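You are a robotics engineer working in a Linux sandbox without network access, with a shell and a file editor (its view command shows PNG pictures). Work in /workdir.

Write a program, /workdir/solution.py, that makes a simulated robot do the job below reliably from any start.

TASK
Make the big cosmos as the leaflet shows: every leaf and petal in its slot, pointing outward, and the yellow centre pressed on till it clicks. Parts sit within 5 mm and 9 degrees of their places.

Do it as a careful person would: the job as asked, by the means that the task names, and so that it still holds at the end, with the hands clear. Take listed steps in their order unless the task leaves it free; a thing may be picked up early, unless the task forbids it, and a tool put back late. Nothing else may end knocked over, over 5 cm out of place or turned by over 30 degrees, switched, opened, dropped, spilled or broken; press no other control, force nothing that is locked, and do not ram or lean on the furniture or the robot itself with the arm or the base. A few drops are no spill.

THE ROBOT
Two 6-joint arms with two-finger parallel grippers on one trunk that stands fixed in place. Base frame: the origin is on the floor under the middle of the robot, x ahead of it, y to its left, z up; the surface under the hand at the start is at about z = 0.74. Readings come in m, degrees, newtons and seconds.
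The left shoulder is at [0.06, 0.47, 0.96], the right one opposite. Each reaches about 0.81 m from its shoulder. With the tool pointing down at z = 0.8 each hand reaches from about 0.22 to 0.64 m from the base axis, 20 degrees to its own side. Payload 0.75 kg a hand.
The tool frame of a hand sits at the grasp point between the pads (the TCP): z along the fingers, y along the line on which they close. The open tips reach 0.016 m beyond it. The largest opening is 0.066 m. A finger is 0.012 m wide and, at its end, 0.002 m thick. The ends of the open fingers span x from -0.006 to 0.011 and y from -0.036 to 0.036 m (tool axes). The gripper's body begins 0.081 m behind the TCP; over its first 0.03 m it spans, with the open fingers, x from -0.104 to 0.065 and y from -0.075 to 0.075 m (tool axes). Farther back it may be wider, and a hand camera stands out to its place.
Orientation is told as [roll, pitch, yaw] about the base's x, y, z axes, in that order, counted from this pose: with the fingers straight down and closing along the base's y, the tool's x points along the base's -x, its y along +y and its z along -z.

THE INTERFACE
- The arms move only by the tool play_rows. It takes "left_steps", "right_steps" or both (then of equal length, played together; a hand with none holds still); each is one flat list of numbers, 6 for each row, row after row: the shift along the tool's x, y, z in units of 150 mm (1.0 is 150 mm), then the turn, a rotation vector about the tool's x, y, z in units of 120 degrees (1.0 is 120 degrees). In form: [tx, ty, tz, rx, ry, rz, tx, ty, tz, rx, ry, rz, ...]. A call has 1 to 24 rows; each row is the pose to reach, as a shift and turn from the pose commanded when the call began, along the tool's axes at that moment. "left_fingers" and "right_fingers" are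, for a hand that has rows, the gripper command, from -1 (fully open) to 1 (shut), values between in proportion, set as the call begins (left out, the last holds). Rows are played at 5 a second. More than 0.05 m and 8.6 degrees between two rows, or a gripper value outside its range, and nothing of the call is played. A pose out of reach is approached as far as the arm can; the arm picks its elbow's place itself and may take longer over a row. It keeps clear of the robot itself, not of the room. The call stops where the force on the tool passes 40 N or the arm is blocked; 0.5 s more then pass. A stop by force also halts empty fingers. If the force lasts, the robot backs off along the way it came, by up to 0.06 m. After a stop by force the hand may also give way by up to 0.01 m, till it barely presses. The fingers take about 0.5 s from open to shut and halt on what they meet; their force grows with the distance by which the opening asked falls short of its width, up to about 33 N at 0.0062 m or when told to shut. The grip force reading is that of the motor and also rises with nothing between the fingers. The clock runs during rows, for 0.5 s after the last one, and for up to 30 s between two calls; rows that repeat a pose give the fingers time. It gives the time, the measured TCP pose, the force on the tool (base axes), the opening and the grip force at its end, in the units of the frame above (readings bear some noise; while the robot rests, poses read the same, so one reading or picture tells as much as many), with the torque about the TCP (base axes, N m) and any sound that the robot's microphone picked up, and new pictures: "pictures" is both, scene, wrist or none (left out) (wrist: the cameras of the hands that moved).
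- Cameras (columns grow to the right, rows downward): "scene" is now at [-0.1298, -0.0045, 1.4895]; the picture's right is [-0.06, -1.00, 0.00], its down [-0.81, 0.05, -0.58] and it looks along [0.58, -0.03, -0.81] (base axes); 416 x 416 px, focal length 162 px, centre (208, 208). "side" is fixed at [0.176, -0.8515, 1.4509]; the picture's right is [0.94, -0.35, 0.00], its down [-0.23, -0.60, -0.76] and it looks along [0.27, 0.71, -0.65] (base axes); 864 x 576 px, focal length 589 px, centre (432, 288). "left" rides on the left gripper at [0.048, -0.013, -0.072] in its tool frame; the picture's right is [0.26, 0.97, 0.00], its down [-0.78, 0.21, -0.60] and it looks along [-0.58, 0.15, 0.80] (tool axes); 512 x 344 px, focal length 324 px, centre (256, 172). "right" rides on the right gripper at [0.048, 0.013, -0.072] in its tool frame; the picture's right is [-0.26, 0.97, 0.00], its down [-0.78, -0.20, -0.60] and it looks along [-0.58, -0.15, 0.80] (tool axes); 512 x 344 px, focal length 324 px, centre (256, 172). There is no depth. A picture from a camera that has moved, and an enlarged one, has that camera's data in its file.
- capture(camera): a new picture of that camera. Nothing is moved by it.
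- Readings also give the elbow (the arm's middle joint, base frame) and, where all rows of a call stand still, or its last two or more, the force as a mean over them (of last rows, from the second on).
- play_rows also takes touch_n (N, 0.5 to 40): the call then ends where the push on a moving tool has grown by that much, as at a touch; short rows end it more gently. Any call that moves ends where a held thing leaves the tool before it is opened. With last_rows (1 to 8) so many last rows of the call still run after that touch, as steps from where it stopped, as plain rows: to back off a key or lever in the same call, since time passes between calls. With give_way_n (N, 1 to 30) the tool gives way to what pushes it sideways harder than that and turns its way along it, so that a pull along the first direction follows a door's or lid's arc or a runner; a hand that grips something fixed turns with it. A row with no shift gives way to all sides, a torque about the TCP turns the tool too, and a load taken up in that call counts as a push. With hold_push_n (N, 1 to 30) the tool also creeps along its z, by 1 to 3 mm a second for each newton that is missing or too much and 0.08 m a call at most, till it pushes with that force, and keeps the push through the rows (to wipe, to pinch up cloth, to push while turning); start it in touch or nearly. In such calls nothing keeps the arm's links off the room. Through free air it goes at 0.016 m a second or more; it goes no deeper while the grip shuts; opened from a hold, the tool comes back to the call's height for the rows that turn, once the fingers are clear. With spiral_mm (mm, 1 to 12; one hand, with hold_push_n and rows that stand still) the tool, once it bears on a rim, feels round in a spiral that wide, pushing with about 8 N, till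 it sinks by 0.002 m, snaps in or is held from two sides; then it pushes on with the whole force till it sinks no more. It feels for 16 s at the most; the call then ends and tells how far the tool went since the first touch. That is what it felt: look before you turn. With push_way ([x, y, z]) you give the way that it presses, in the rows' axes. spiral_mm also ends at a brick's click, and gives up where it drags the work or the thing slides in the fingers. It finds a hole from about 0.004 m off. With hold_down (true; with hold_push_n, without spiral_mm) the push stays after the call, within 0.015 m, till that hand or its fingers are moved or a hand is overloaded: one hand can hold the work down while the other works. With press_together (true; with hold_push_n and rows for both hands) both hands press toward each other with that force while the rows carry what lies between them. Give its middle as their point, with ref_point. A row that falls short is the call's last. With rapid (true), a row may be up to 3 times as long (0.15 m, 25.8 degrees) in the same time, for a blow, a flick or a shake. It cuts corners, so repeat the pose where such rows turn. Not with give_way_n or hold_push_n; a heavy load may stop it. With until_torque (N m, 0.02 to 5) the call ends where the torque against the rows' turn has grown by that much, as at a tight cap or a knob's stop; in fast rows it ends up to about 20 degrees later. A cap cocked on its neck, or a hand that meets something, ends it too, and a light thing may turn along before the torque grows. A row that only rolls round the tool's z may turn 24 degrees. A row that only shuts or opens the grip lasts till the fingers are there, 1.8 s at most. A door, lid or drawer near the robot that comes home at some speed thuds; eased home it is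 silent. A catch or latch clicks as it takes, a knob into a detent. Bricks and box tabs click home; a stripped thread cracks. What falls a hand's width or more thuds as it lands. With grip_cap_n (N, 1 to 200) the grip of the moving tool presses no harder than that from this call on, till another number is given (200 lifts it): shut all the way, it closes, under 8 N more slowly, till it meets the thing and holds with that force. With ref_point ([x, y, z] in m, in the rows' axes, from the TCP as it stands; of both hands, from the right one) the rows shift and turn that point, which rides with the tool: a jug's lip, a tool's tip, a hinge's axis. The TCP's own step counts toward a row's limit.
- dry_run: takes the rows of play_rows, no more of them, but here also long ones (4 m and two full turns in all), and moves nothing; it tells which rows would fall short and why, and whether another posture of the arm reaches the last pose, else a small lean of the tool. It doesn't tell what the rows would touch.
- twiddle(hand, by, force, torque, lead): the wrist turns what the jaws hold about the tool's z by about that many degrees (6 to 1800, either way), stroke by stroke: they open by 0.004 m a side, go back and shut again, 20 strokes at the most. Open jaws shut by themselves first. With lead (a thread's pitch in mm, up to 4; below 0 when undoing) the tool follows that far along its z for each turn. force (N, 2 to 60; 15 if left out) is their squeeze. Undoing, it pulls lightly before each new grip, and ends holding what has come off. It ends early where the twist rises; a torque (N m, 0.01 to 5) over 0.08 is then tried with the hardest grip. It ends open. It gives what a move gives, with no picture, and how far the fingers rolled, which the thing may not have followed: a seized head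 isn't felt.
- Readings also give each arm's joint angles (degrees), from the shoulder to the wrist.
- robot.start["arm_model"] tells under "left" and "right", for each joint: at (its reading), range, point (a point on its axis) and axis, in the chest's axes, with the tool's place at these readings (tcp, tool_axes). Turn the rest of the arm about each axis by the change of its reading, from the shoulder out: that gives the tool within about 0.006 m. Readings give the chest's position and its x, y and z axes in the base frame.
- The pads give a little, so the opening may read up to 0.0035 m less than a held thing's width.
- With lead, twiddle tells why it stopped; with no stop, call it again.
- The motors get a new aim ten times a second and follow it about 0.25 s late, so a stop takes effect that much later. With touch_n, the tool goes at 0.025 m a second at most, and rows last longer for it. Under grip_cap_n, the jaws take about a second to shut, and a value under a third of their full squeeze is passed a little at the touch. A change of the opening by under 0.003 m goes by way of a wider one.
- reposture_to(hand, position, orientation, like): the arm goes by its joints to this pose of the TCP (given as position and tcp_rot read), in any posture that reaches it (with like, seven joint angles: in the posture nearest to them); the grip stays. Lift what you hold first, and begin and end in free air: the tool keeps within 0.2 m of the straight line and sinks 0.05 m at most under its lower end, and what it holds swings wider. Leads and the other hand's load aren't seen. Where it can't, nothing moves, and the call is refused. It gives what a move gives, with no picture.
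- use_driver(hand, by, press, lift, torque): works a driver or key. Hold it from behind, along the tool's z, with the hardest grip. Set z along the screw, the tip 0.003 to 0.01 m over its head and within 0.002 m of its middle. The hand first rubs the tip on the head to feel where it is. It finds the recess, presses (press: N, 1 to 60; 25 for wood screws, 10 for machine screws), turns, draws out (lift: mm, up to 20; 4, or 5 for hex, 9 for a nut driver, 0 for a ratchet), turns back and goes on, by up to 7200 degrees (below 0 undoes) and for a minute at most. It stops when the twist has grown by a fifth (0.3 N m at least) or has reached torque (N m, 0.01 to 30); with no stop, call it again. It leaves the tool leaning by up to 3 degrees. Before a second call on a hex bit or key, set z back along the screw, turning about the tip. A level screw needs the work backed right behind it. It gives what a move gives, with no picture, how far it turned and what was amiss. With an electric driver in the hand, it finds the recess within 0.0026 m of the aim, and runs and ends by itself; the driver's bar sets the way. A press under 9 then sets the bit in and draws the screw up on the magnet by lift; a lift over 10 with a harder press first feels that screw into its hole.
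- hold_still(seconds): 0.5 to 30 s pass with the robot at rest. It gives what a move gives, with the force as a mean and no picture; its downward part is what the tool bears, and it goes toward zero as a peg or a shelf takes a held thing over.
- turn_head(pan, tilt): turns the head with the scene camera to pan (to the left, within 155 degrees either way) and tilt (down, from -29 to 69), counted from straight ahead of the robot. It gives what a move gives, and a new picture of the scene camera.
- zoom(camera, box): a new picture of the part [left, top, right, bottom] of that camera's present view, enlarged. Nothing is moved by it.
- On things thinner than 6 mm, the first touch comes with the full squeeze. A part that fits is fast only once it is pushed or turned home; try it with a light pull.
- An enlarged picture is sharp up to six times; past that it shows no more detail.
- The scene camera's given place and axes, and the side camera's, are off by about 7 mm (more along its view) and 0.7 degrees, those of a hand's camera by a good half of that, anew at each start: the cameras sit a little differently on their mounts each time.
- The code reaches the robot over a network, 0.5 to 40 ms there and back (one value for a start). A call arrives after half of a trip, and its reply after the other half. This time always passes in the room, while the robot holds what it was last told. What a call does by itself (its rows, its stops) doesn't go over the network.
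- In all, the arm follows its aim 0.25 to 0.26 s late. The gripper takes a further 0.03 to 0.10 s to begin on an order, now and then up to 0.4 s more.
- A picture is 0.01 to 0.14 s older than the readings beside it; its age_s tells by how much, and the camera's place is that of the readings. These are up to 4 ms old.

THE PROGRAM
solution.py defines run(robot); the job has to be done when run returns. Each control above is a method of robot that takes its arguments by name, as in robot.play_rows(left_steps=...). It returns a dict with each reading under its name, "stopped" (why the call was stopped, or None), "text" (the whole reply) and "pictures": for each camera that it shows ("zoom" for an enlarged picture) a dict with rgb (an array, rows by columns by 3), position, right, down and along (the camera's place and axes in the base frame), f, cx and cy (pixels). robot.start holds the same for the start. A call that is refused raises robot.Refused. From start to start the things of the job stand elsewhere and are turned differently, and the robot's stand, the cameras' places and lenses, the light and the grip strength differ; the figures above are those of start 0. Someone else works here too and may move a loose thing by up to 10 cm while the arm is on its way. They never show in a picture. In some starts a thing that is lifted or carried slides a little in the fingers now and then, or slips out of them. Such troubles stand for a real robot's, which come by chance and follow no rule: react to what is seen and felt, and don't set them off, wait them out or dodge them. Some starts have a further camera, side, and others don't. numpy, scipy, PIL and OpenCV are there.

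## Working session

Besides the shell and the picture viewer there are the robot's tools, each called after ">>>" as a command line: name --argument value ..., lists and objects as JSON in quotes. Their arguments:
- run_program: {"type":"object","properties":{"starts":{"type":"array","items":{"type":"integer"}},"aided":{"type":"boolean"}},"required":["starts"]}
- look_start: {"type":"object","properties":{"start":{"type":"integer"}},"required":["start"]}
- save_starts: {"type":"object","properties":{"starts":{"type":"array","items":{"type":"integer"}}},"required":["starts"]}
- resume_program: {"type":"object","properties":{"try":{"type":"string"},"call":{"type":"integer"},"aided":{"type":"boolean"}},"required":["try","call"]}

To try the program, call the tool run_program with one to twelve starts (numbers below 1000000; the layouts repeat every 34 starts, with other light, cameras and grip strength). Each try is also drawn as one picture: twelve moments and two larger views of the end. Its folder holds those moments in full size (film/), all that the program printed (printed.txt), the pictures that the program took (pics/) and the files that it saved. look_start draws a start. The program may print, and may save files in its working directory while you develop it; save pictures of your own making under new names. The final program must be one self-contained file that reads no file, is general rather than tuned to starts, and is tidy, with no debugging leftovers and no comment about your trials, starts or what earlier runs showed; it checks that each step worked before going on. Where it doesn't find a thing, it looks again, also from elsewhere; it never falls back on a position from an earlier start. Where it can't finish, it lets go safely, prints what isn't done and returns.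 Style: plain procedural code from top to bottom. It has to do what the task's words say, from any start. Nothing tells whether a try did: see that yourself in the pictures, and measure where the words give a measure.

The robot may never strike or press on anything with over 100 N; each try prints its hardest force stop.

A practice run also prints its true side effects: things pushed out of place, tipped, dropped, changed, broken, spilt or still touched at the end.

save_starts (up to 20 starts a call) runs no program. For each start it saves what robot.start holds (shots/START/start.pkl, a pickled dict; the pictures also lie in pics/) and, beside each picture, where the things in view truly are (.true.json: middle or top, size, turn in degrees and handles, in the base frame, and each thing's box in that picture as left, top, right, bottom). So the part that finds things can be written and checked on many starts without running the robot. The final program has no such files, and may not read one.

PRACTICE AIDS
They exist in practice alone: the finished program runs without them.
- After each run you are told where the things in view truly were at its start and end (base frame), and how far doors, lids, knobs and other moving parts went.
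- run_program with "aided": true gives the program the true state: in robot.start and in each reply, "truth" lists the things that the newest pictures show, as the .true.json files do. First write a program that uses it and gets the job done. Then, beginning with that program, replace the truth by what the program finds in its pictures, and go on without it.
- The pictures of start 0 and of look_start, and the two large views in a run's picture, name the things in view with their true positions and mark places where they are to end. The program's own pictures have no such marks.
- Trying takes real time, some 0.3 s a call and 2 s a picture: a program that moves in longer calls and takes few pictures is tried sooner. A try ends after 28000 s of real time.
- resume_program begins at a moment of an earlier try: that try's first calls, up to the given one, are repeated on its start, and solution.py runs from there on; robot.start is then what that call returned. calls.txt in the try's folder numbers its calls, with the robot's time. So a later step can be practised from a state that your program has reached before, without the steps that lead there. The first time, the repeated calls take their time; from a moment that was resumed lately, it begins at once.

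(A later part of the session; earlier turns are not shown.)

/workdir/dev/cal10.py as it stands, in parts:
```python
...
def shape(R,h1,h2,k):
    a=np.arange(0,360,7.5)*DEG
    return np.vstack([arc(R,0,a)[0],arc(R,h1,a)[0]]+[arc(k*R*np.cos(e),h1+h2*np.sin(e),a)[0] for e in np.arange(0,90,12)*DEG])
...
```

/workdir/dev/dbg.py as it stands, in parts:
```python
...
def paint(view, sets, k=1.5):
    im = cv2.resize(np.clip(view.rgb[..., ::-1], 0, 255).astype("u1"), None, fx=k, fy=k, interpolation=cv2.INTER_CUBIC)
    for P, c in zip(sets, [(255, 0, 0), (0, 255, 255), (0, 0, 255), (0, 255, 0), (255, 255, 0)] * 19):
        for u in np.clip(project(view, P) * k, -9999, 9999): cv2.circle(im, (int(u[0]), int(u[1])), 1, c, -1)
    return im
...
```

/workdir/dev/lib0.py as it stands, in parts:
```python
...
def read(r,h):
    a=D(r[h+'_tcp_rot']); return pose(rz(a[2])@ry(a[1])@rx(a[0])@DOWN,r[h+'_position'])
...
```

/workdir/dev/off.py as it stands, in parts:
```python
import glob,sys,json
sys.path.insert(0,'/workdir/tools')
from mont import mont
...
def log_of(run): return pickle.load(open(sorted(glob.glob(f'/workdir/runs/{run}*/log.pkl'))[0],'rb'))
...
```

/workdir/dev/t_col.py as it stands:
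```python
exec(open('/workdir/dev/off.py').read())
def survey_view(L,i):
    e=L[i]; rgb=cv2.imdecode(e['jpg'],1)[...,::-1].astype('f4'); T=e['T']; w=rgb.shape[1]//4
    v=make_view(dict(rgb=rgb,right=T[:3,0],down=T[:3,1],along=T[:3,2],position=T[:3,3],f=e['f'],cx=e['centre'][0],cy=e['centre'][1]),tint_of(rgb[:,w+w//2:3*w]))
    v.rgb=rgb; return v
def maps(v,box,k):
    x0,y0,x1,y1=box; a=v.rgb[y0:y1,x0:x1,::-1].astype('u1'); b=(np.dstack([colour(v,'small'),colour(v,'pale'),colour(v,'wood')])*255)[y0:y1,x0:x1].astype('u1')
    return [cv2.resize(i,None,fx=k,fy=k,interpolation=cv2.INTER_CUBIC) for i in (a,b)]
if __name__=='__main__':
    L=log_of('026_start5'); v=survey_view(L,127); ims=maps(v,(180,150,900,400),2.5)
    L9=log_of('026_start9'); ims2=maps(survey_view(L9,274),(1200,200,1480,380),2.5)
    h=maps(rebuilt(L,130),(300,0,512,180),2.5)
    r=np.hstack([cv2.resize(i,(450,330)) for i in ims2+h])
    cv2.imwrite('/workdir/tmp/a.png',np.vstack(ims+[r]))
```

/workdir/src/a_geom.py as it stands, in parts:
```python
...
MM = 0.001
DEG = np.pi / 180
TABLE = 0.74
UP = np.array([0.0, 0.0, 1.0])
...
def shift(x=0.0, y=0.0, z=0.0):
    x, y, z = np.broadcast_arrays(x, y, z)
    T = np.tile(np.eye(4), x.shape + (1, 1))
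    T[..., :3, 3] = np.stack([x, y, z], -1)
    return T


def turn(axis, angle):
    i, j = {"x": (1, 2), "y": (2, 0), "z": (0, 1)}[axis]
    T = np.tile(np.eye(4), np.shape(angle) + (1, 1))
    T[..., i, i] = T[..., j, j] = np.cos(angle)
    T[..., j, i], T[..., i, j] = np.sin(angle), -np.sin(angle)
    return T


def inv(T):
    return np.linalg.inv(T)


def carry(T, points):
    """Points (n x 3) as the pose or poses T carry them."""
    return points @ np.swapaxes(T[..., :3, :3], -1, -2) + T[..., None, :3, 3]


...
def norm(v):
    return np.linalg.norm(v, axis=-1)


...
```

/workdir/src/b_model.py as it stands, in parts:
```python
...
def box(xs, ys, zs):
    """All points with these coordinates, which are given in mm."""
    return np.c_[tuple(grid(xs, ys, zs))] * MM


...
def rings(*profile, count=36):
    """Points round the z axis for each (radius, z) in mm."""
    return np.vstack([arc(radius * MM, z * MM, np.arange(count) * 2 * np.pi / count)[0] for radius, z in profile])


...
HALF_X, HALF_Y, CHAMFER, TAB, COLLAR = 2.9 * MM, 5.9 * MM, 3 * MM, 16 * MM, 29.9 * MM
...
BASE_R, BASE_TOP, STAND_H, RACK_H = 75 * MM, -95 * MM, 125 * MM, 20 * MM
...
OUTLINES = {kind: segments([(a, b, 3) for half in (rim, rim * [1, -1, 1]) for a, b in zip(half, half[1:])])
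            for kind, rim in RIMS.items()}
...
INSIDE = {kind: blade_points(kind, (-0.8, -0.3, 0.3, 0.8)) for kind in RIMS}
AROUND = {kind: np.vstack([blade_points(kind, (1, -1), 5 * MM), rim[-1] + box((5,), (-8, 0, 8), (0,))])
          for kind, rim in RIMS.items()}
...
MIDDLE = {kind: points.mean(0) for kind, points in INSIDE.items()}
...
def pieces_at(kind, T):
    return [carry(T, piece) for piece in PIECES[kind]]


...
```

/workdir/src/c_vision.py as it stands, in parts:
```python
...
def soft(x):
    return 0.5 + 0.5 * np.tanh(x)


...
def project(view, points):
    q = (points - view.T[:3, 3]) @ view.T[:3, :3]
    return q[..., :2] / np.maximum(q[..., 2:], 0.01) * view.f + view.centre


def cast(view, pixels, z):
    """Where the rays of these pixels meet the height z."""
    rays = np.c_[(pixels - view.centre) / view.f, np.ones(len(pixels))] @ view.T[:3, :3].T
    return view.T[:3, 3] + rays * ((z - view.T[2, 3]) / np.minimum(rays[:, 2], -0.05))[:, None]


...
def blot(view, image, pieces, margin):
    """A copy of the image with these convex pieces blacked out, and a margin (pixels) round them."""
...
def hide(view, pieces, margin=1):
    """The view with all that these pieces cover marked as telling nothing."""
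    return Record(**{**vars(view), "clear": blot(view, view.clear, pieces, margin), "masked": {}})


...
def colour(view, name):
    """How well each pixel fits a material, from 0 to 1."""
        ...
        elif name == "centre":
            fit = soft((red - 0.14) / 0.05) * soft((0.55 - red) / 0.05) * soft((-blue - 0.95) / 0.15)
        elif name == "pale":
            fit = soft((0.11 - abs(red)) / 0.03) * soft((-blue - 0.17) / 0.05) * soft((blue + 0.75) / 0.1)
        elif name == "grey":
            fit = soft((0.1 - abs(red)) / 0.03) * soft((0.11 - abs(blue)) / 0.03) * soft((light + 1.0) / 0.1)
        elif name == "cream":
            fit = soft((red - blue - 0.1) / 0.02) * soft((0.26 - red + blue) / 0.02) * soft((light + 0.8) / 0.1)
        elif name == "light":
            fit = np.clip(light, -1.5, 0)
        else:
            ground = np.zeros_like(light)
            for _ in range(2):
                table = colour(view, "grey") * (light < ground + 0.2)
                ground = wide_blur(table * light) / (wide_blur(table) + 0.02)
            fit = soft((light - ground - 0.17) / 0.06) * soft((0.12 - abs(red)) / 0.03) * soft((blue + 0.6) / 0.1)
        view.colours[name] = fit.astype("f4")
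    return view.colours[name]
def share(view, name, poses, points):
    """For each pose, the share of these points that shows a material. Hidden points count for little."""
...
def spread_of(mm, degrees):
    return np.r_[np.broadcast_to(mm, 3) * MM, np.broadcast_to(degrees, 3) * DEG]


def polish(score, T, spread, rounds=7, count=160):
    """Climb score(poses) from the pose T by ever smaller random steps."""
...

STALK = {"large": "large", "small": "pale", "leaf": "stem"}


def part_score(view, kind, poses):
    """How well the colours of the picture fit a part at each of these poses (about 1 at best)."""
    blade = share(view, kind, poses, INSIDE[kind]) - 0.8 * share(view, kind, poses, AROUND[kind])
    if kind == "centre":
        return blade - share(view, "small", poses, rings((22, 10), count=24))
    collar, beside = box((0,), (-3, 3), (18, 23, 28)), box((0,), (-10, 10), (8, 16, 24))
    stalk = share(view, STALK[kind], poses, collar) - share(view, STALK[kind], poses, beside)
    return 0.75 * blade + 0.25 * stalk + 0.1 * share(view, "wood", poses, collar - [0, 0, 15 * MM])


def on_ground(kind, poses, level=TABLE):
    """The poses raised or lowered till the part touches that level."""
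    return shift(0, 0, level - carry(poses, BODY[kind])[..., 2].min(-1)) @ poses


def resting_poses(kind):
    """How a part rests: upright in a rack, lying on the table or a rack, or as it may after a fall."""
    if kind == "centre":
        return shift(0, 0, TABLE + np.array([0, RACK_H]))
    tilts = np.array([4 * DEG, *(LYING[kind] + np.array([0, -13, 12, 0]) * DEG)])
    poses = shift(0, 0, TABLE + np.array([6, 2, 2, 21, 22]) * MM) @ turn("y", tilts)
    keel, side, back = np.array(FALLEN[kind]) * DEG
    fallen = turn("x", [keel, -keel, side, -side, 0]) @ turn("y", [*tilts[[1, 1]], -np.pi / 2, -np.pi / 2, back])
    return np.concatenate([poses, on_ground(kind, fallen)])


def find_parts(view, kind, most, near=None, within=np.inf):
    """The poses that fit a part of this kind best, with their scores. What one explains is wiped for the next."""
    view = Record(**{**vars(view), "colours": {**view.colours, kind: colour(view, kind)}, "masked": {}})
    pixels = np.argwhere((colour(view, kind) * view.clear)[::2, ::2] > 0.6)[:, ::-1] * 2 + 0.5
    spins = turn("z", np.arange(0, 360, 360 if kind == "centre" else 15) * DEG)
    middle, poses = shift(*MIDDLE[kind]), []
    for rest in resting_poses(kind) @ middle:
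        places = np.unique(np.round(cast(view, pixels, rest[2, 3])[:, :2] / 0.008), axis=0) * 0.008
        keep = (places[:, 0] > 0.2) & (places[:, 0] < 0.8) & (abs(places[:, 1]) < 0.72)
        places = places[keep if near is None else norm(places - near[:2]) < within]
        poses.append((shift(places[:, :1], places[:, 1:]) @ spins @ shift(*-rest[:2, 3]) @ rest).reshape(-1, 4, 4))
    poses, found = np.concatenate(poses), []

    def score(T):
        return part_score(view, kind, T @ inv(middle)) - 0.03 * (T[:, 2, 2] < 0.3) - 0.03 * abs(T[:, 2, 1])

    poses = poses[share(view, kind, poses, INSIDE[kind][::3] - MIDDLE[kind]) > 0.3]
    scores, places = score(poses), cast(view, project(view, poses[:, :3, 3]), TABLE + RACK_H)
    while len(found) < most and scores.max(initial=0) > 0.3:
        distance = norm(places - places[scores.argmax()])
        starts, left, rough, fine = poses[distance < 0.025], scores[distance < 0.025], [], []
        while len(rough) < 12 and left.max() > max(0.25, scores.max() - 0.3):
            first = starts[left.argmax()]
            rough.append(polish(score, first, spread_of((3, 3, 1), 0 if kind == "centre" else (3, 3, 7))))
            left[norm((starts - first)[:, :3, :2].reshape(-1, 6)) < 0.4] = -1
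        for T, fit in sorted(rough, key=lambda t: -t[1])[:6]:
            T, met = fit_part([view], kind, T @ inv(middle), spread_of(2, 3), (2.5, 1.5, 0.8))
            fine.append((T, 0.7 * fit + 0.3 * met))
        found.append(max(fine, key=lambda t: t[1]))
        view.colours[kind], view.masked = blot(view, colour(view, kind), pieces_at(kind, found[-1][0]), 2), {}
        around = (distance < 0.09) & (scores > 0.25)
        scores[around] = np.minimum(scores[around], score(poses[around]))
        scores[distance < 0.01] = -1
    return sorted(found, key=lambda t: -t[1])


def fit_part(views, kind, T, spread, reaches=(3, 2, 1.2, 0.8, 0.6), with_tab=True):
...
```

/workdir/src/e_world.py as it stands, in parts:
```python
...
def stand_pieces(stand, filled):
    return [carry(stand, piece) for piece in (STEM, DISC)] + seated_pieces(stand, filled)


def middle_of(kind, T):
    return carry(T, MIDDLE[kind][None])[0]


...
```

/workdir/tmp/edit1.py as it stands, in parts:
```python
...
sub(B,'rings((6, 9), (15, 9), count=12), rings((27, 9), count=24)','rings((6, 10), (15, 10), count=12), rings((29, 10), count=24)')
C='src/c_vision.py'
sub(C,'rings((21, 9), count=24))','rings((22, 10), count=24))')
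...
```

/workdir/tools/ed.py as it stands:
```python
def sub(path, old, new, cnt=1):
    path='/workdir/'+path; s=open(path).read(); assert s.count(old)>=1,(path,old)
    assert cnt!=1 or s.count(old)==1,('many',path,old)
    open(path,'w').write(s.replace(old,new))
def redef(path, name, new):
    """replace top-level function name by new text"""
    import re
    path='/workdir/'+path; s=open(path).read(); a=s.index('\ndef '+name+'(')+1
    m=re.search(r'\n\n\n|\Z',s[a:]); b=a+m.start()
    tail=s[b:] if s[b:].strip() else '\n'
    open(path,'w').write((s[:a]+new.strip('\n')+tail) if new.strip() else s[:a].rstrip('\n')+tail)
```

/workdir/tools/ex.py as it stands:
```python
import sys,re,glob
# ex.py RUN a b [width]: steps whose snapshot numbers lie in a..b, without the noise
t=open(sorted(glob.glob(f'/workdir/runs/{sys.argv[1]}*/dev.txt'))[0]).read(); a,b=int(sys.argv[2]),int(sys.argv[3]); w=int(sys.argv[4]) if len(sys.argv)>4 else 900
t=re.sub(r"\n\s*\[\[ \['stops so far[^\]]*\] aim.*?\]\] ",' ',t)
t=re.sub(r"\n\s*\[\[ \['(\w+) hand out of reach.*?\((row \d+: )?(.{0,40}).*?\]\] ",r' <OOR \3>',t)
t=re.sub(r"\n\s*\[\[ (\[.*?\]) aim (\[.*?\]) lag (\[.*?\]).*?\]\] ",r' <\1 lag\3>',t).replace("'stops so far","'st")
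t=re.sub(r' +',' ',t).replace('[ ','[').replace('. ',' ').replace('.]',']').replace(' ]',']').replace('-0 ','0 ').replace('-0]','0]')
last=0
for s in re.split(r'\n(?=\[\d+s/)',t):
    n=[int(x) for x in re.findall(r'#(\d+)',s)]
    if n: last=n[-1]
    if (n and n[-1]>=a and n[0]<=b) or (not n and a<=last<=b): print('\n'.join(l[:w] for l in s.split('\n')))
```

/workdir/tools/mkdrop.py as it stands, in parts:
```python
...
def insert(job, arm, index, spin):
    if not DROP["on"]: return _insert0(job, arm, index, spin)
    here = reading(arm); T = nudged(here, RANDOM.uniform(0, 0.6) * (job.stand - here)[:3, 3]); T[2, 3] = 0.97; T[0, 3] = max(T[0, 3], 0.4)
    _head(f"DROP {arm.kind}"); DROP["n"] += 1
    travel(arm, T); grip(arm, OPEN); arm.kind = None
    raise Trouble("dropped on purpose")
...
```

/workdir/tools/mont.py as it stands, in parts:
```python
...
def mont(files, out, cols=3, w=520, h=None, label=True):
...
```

View /workdir/tmp/a.png

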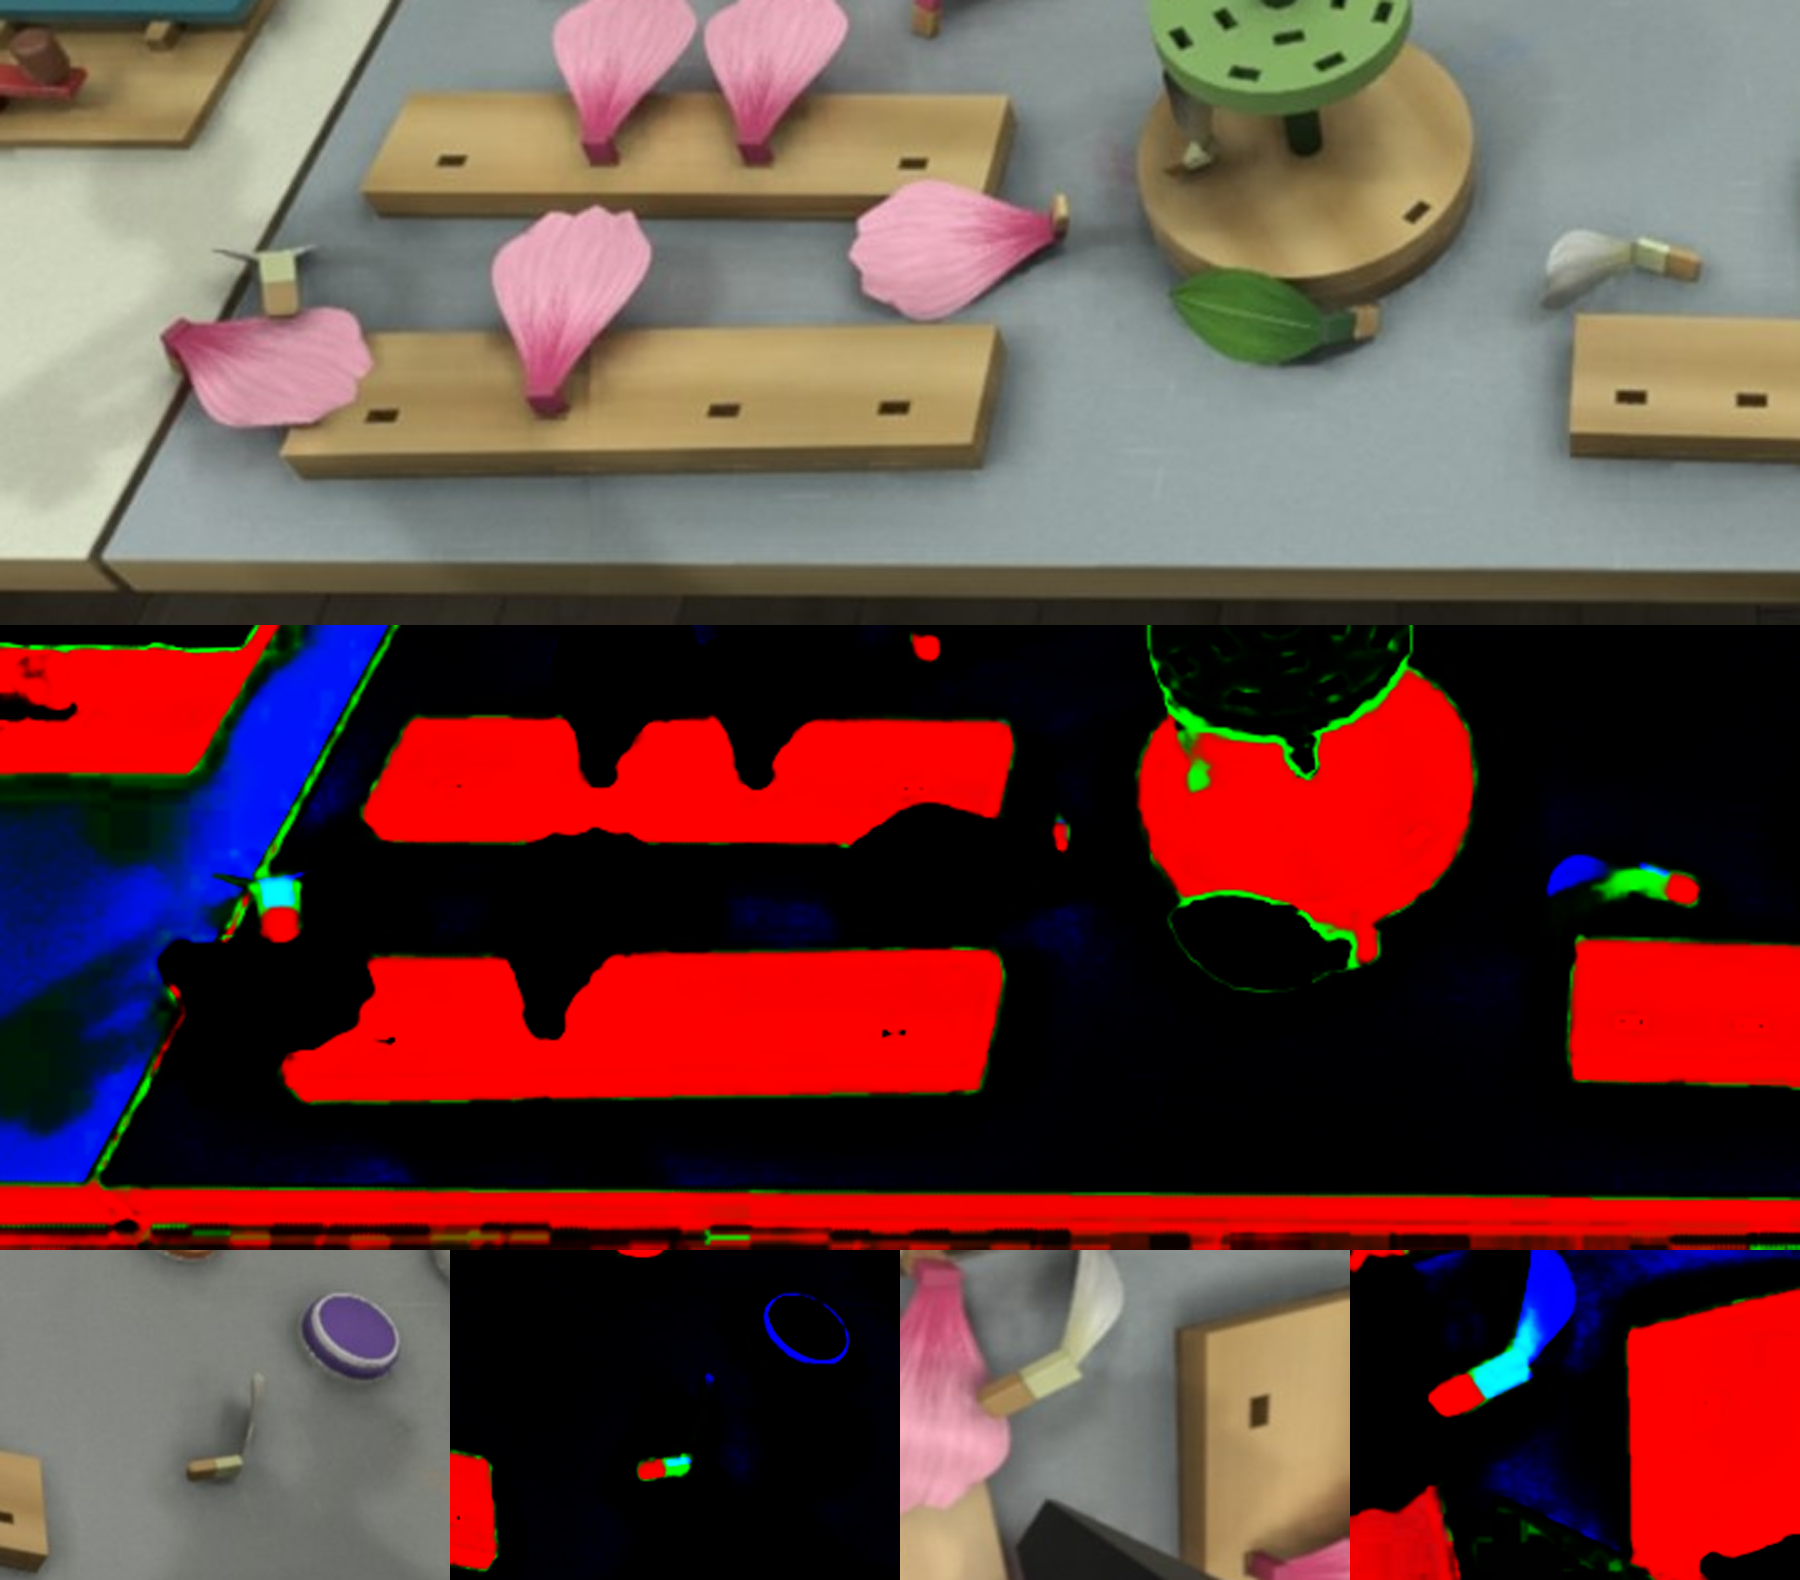

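```bash
cd /workdir; cat > tmp/x.py <<'E'
exec(open('/workdir/dev/t_col.py').read().split("if __name__")[0])
L=log_of('026_start2'); print([(i,e['tag']) for i,e in enumerate(L) if 105<i<132])
ims=[]
for i in (115,):
    v=survey_view(L,i); ims.append(cv2.resize(v.rgb[100:400,700:1400,::-1].astype('u1'),None,fx=2,fy=2,interpolation=cv2.INTER_CUBIC))
r=np.hstack([cv2.resize(cv2.imdecode(L[i]['jpg'],1),(466,313)) for i in (10,12,13)]+[np.zeros((313,2,3),'u1')])
cv2.imwrite('/workdir/tmp/a.png',np.vstack(ims+[r]))
E
python tmp/x.py; python tools/ex.py 026_start2 8 24 300;  python tools/ex.py 026_start2 113 130 200
```

```text
[(106, 'follow'), (107, 'held'), (108, 'trouble'), (109, 'survey'), (110, 'see'), (111, 'follow'), (112, 'follow'), (113, 'held'), (114, 'trouble'), (115, 'survey'), (116, 'survey'), (117, 'see'), (118, 'follow'), (119, 'follow'), (120, 'held'), (121, 'stand'), (122, 'stand'), (123, 'survey'), (124, 'survey'), (125, 'stand'), (126, 'stand'), (127, 'survey'), (128, 'survey'), (129, 'see'), (130, 'trouble'), (131, 'survey')]
[164s/93] DROP leaf <['heard: thud'] lag[-0.1 -0.5 0.6 0 -0.5 0.1]>
 !! dropped on purpose [0.8] {'stand': 0.99, 'part': 0.57, 'track': 2.7} #8
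[192s/104] SURVEY #9 stand [455 90] -111 le0.96 le0.90 la0.96 la0.94 la0.93 la0.93 la0.93 la0.92 la0.91 la0.89 sm0.99 sm0.96 sm0.94 sm0.91 sm0.88 ce0.98 @53
[193s/104] TAKE right leaf [506 -124] up[-43 67 59] grip0 -0[-5.5 0 18] askew38 cost3.40 w0.564 see #10 [0.96] [10 1 -4 2 0 -2] fol #11 0.93 [2 -4 -1 0 0 0] fol #12 0.45 [2 0 1 1 -1 -2] 
 !! something is in the right hand's way [0.96] {'stand': 0.99, 'part': 0.45, 'track': 2.71} #13
[250s/147] SURVEY #14 stand [455 90] -111 le0.97 le0.90 la0.96 la0.94 la0.94 la0.93 la0.93 la0.93 la0.92 la0.91 sm0.99 sm0.96 sm0.94 sm0.89 sm0.79 ce0.87 @73
[251s/147] TAKE right leaf [504 -131] up[-44 66 59] grip4 -14[-2.4 0 20] askew30 cost3.07 w0.589 see #15 [0.99] [3 1 -2 2 0 -2] fol #16 0.86 [2 -2 0 0 0 0] fol #17 0.84 [0 -1 0 0 0 0] 
 !! something is in the right hand's way [0.99] {'stand': 0.99, 'part': 0.84, 'track': 2.7} #18
[302s/187] SURVEY #19 stand [455 90] -111 le0.96 le0.92 la0.96 la0.94 la0.94 la0.93 la0.93 la0.92 la0.92 la0.82 sm0.99 sm0.96 sm0.94 sm0.93 sm0.79 ce0.75 @93
[303s/187] TAKE right leaf [503 -131] up[-42 67 60] grip5 -14f[-2.4 0 20] askew30 cost3.45 w0.591 see #20 [0.97] [2 -2 2 1 0 -3] fol #21 0.65 [0 2 -2 -2 0 1] fol #22 0.88 [0 -1 -1 0 0 0] <OOR joint 2 at its end (1 is at the shoulder> <OOR joint 2 at its end (1 is at the shoulder> <[] lag[0.3 2.3 -3 
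[336s/216] SET DOWN risk0.0 [400 -500 742] 60 @116
[354s/231] TAKE right leaf [400 -500] up[-55 0 82] grip55 12f[33 0 37] askew0 cost0.15 w0.467 see #24 [0.93] [0 1 -3 10 1 -3] fol #25 0.92 [-1 0 2 -10 -2 3] fol #26 0.94 [-1 -2 -1 0 0 0] at [-0.6 -0.3 -1.3] shut39.1 held #27 0.91 12f[33.8 0.3 37] d [-1.2 0.3 -1.1 0.2] @128
[1329s/966] TAKE right leaf [405 -425] up[-56 0 82] grip54 5f[33 0 37] askew0 cost0.18 w0.478 see #110 [0.96, 0.5] [-2 -6 5 3 -1 -1] fol #111 0.91 [-2 0 -2 -3 2 0] fol #112 0.92 [0 0 0 0 0 0] at [0.9 
[1357s/993] DROP leaf <['heard: thud'] lag[0.8 0.5 0.4 0.1 -0.3 0.2]>
 !! dropped on purpose [0.96, 0.5] {'stand': 0.99, 'part': 0.89, 'track': 2.58} #114
[1378s/1003] SURVEY #115 stand [416 99] 61 la0.95 la0.94 la0.90 la0.87 la0.82 la0.80 la0.70 la0.58 sm1.00 sm0.93 sm0.90 sm0.78 sm0.55 ce0.96 @522
[1378s/1003] SEARCH leaf 
[1394s/1003] SURVEY #116 stand [416 99] 61 la0.94 la0.94 la0.93 la0.90 la0.87 la0.83 la0.69 la0.50 sm1.01 sm0.93 sm0.85 sm0.79 sm0.55 ce0.99
[1424s/1047] TAKE right small [410 -9] up[-70 -30 64] grip14 -78[2.5 0 18.4] askew0 cost1.16 w0.532 see #117 [0.96, 0.4] [-1 -1 5 0 2 -1] fol #118 0.51 [4 0 0 1 -1 0] fol #119 0.73 [0 0 -1 0 0 0] at [
[1452s/1080] SET DOWN risk0.0 [325 -100 742] 90 @558
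[1469s/1096] SLIDE to [451 118] 137 stand #121 0.97 [-6.2 -4.3 0.3 0.1] tw[1.2 0.3 -1.5] stand #122 0.96 [0.3 -0.2 0.1 -0.1] tw[1.4 0.2 -1.5] at [0 0 -0.3] shut15.5 
[1539s/1136] SURVEY #123 stand [451 121] 136 la0.94 la0.94 la0.93 la0.90 la0.87 la0.81 la0.69 la0.54 sm1.01 sm0.93 sm0.89 sm0.78 sm0.56 ce0.99 @581
[1540s/1136] SEARCH leaf 
[1574s/1136] SURVEY #124 stand [451 121] 136 la0.94 la0.94 la0.89 la0.87 la0.82 la0.82 la0.69 la0.57 sm1.01 sm0.92 sm0.90 sm0.79 sm0.57 ce0.99
[1602s/1180] SLIDE to [478 133] -40 stand #125 0.98 [-6.2 -4.5 0.8 0] tw[1.6 0.5 -1.5] stand #126 0.94 [-0.7 -0.1 -0.2 0] tw[1.5 0.7 -1.5] at [-0.2 0.3 -0.2] shut15.4 
[1666s/1216] SURVEY #127 stand [474 133] -38 la0.95 la0.94 la0.94 la0.90 la0.86 la0.81 la0.69 la0.53 sm1.01 sm0.93 sm0.90 sm0.80 sm0.57 ce0.99 @615
[1666s/1216] SEARCH leaf 
[1697s/1216] SURVEY #128 stand [474 133] -38 la0.95 la0.94 la0.94 la0.84 la0.83 la0.82 la0.69 la0.54 sm1.01 sm0.93 sm0.90 sm0.80 sm0.56 ce0.99
[1722s/1256] TAKE left leaf [705 209] up[-77 9 62] grip16 -95[3.3 0 17.9] askew12 cost2.18 w0.563 see #129 [0.51, 0.34] [9 -8 4 11 0 1] 
 !! the leaf part was lost from sight [0.51, 0.34] {'stand': 0.99, 'part': 0.39, 'track': 2.64} #130
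```

View /workdir/tmp/a.png

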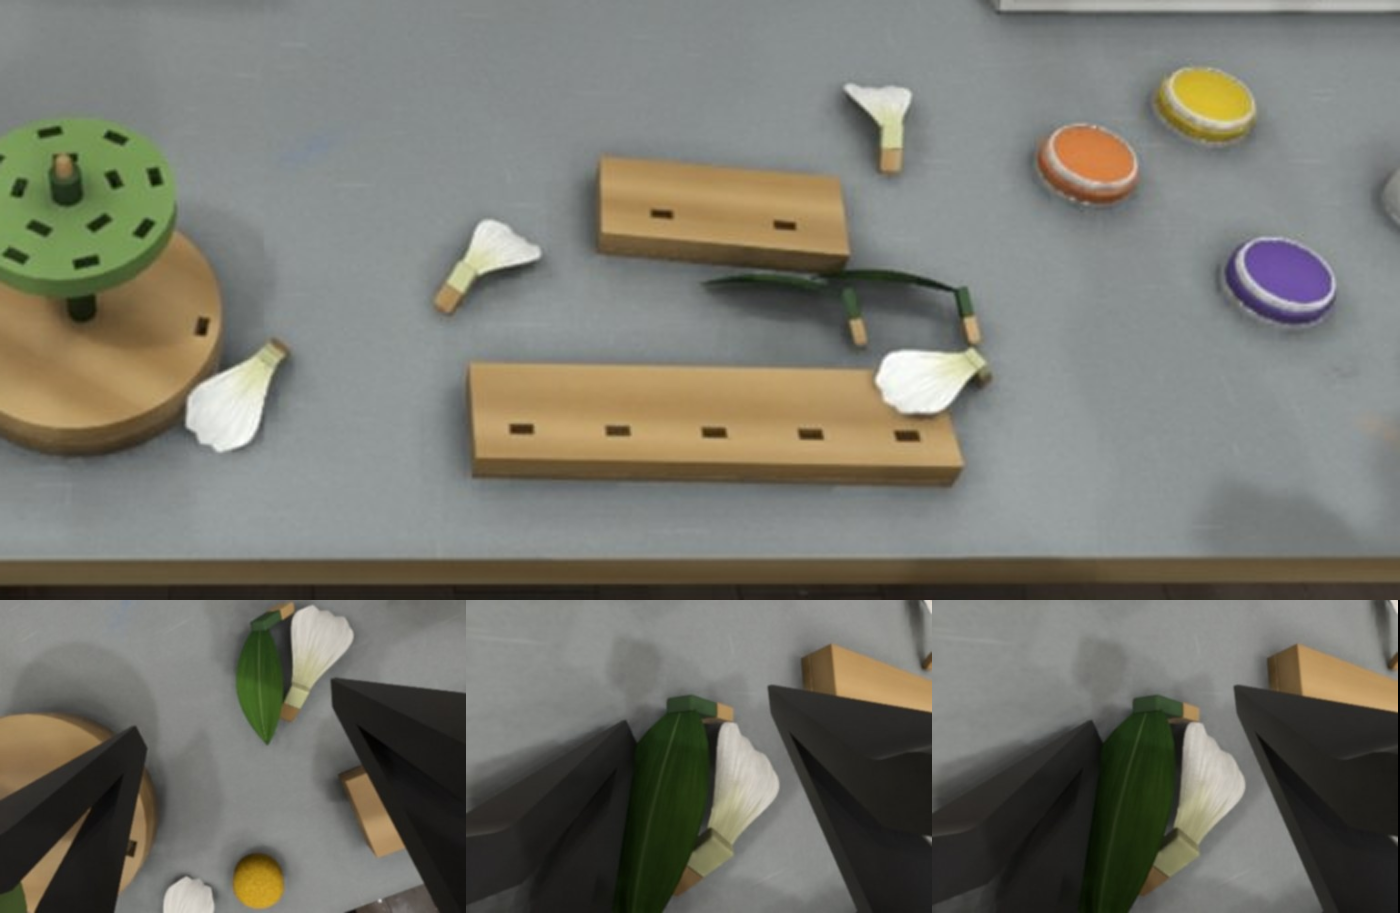

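```bash
cd /workdir; cat tools/ed.py; cat dev/t_surv.py; cp -r src src_026
```

```text
def sub(path, old, new, cnt=1):
    path='/workdir/'+path; s=open(path).read(); assert s.count(old)>=1,(path,old)
    assert cnt!=1 or s.count(old)==1,('many',path,old)
    open(path,'w').write(s.replace(old,new))
def redef(path, name, new):
    """replace top-level function name by new text"""
    import re
    path='/workdir/'+path; s=open(path).read(); a=s.index('\ndef '+name+'(')+1
    m=re.search(r'\n\n\n|\Z',s[a:]); b=a+m.start()
    tail=s[b:] if s[b:].strip() else '\n'
    open(path,'w').write((s[:a]+new.strip('\n')+tail) if new.strip() else s[:a].rstrip('\n')+tail)
exec(open('/workdir/dev/off.py').read())
import time
for s in map(int,sys.argv[1:]):
    j=fake_job(); t0=time.time(); take_stock(j,mosaic(s)); out=[]
    for t in truth(s):
        k=KIND.get(t['name'])
        if not k: continue
        c=np.array(t['centre']); p=min((p for p in j.parts if p.kind==k),key=lambda p:norm(place_of(p)-c))
        tilt=np.degrees(np.arccos(p.pose[2,2])); yaw=(np.degrees(np.arctan2(p.pose[1,0],p.pose[0,0]))-t['yaw']+180)%360-180
        if abs(tilt-t['tilt'])>10 or abs(yaw)>12 or norm(place_of(p)-c)>.046: out.append(f"{k} tilt {tilt:.0f}/{t['tilt']:.0f} yaw {yaw:.0f} d{norm(place_of(p)-c)/MM:.0f} up{(p.pose[2,:3]*100).astype(int)} {p.score:.2f}")
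    print(s,len(j.parts),f'{time.time()-t0:.1f}s',out,flush=True)
```

```bash
cd /workdir; cat > tmp/e.py <<'E'
import sys; sys.path.insert(0,'/workdir/tools')
from ed import *
sub('src/c_vision.py','''        elif name == "light":
''','''        elif name == "edge":
            grey = np.log(view.rgb + 8)
            fit = soft(((cv2.dilate(grey, np.ones((5, 5))) - cv2.erode(grey, np.ones((5, 5)))).max(2) - 0.14) / 0.05)
        elif name == "light":
''')
sub('src/c_vision.py','''STALK = {"large": "large", "small": "pale", "leaf": "stem"}
''','''STALK = {"large": "large", "small": "pale", "leaf": "stem"}
ON_COLLAR, ON_TAB = box((0,), (-3, 3), (19, 23, 27)), box((0,), (-3, 3), (4, 8, 12))
BESIDE_STALK = box((0,), (-10, 10), (8, 16, 24)), box((-8, 8), (0,), (8, 15, 22))
''')
redef('src/c_vision.py','part_score','''
def part_score(view, kind, poses):
    """How well the picture fits a part at each of these poses (about 1 at best).

    A blade that is seen edge-on or in the shade shows little colour; then the stalk and the outline count.
    """
    def at(name, points):
        return share(view, name, poses, points)

    blade = at(kind, INSIDE[kind]) - 0.8 * at(kind, AROUND[kind])
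    if kind == "centre":
        return blade - at("small", rings((22, 10), count=24))
    collar, tab = at(STALK[kind], ON_COLLAR), at("wood", ON_TAB)
    stalk = collar - np.minimum(*(at(STALK[kind], points) for points in BESIDE_STALK))
    outline = at("edge", OUTLINES[kind][0][1::3])
    return np.maximum(0.75 * blade + 0.25 * stalk + 0.1 * tab, stalk * tab * (0.2 + 0.55 * outline + 0.2 * blade))


def candidates(view, kind, showing, anchor, pitch, near, within):
    """Resting poses of a part that have its point anchor where the picture is showing something."""
    pixels = np.argwhere((showing * view.clear)[::2, ::2] > 0.6)[:, ::-1] * 2 + 0.5
    spins, poses = turn("z", np.arange(0, 360, 360 if kind == "centre" else 15) * DEG), []
    for rest in resting_poses(kind):
        x, y, z = carry(rest, anchor[None])[0]
        places = np.unique(np.round(cast(view, pixels, z)[:, :2] / pitch), axis=0) * pitch
        keep = (places[:, 0] > 0.2) & (places[:, 0] < 0.8) & (abs(places[:, 1]) < 0.72)
        places = places[keep if near is None else norm(places - near[:2]) < within]
        poses.append((shift(places[:, :1], places[:, 1:]) @ spins @ shift(-x, -y) @ rest).reshape(-1, 4, 4))
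    return np.concatenate(poses)
''')
redef('src/c_vision.py','find_parts','''
def find_parts(view, kind, most, near=None, within=np.inf):
    """The poses that fit a part of this kind best, with their scores. What one explains is wiped for the next."""
    def score(T):
        return part_score(view, kind, T @ inv(middle)) - 0.03 * (T[:, 2, 2] < 0.3) - 0.03 * abs(T[:, 2, 1])

    own = {name: colour(view, name) for name in (kind, STALK.get(kind, kind))}
    view = Record(**{**vars(view), "colours": {**view.colours, **own}, "masked": {}})
    middle, found = shift(*MIDDLE[kind]), []
    poses = candidates(view, kind, own[kind], MIDDLE[kind], 0.008, near, within)
    poses = poses[share(view, kind, poses, INSIDE[kind][::3]) > 0.3]
    if kind != "centre":
        by_wood = own[STALK[kind]] * cv2.dilate(colour(view, "wood"), np.ones((7, 7)))
        more = candidates(view, kind, by_wood, (TAB + 2 * MM) * UP, 0.004, near, within + 0.04)
        fits = share(view, STALK[kind], more, ON_COLLAR) * share(view, "wood", more, ON_TAB) > 0.5
        poses = np.concatenate([poses, more[fits]])
    poses = poses @ middle
    scores, places = score(poses), cast(view, project(view, poses[:, :3, 3]), TABLE + RACK_H)
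    while len(found) < most and scores.max(initial=0) > 0.3:
        distance = norm(places - places[scores.argmax()])
        starts, left, rough, fine = poses[distance < 0.025], scores[distance < 0.025], [], []
        while len(rough) < 12 and left.max() > max(0.25, scores.max() - 0.3):
            first = starts[left.argmax()]
            rough.append(polish(score, first, spread_of((3, 3, 1), 0 if kind == "centre" else (3, 3, 7))))
            left[norm((starts - first)[:, :3, :2].reshape(-1, 6)) < 0.4] = -1
        for T, fit in sorted(rough, key=lambda t: -t[1])[:6]:
            T, met = fit_part([view], kind, T @ inv(middle), spread_of(2, 3), (2.5, 1.5, 0.8))
            fine.append((T, 0.7 * fit + 0.3 * met))
        found.append(max(fine, key=lambda t: t[1]))
        view.colours |= {name: blot(view, colour(view, name), pieces_at(kind, found[-1][0]), 2) for name in own}
        view.masked = {}
        around = (distance < 0.09) & (scores > 0.25)
        scores[around] = np.minimum(scores[around], score(poses[around]))
        scores[distance < 0.01] = -1
    return sorted(found, key=lambda t: -t[1])
''')
E
python tmp/e.py; cat > dev/t_fall.py <<'E'
exec(open('/workdir/dev/t_col.py').read().split("if __name__")[0])
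import time
def case(run,i,kind,most,L=None):
    L=L or log_of(run); v=survey_view(L,i); j=Record(**pickle.loads(L[i]['job']))
    v=hide(v,stand_pieces(j.stand,j.filled),3); t0=time.time(); F=find_parts(v,kind,most)
    print(run,i,kind,f'{time.time()-t0:.1f}s',' '.join(f'{s:.2f}@{(middle_of(kind,T)[:2]/MM).astype(int)}' for T,s in F)); out=[]
    for T,s in F:
        u=project(v,carry(T,np.array([[.02,0,.03]])))[0].astype(int); im=paint(v,[outline(v,kind,T)],2); im=cv2.copyMakeBorder(im,120,120,120,120,0)
        c=im[2*u[1]:2*u[1]+240,2*u[0]:2*u[0]+240].copy()
        if c.shape[:2]==(240,240): cv2.putText(c,f'{s:.2f}',(2,18),0,.7,(0,0,255),2); out.append(c)
    return out
if __name__=='__main__':
    ims=case('026_start5',127,'small',7)+case('026_start9',274,'small',3)+case('026_start2',115,'leaf',4)+case('026_start2',115,'small',7)+case('026_start2',115,'large',10)[-7:]
    mont(ims,'/workdir/tmp/a.png',7,240)
E
python dev/t_fall.py
```

```text
026_start5 127 small 8.7s 0.95@[ 303 -288] 0.80@[ 678 -102] 0.59@[735 198] 0.59@[449 611] 0.54@[752 274] 0.53@[292 584] 0.52@[ 635 -697]
026_start9 274 small 6.4s 0.61@[630 377] 0.59@[676 190] 0.53@[656  36]
026_start2 115 leaf 0.2s 0.56@[ 446 -344]
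026_start2 115 small 6.4s 0.96@[356  20] 0.95@[ 370 -344] 0.90@[ 475 -138] 0.78@[ 584 -375] 0.66@[776 178] 0.57@[695 696] 0.54@[728 266]
026_start2 115 large 6.2s 0.94@[336 473] 0.92@[609 310] 0.91@[610 379] 0.87@[384 290] 0.85@[441 442] 0.81@[383 357] 0.68@[453 268] 0.60@[815 188] 0.56@[846 258] 0.16@[523 341]
```

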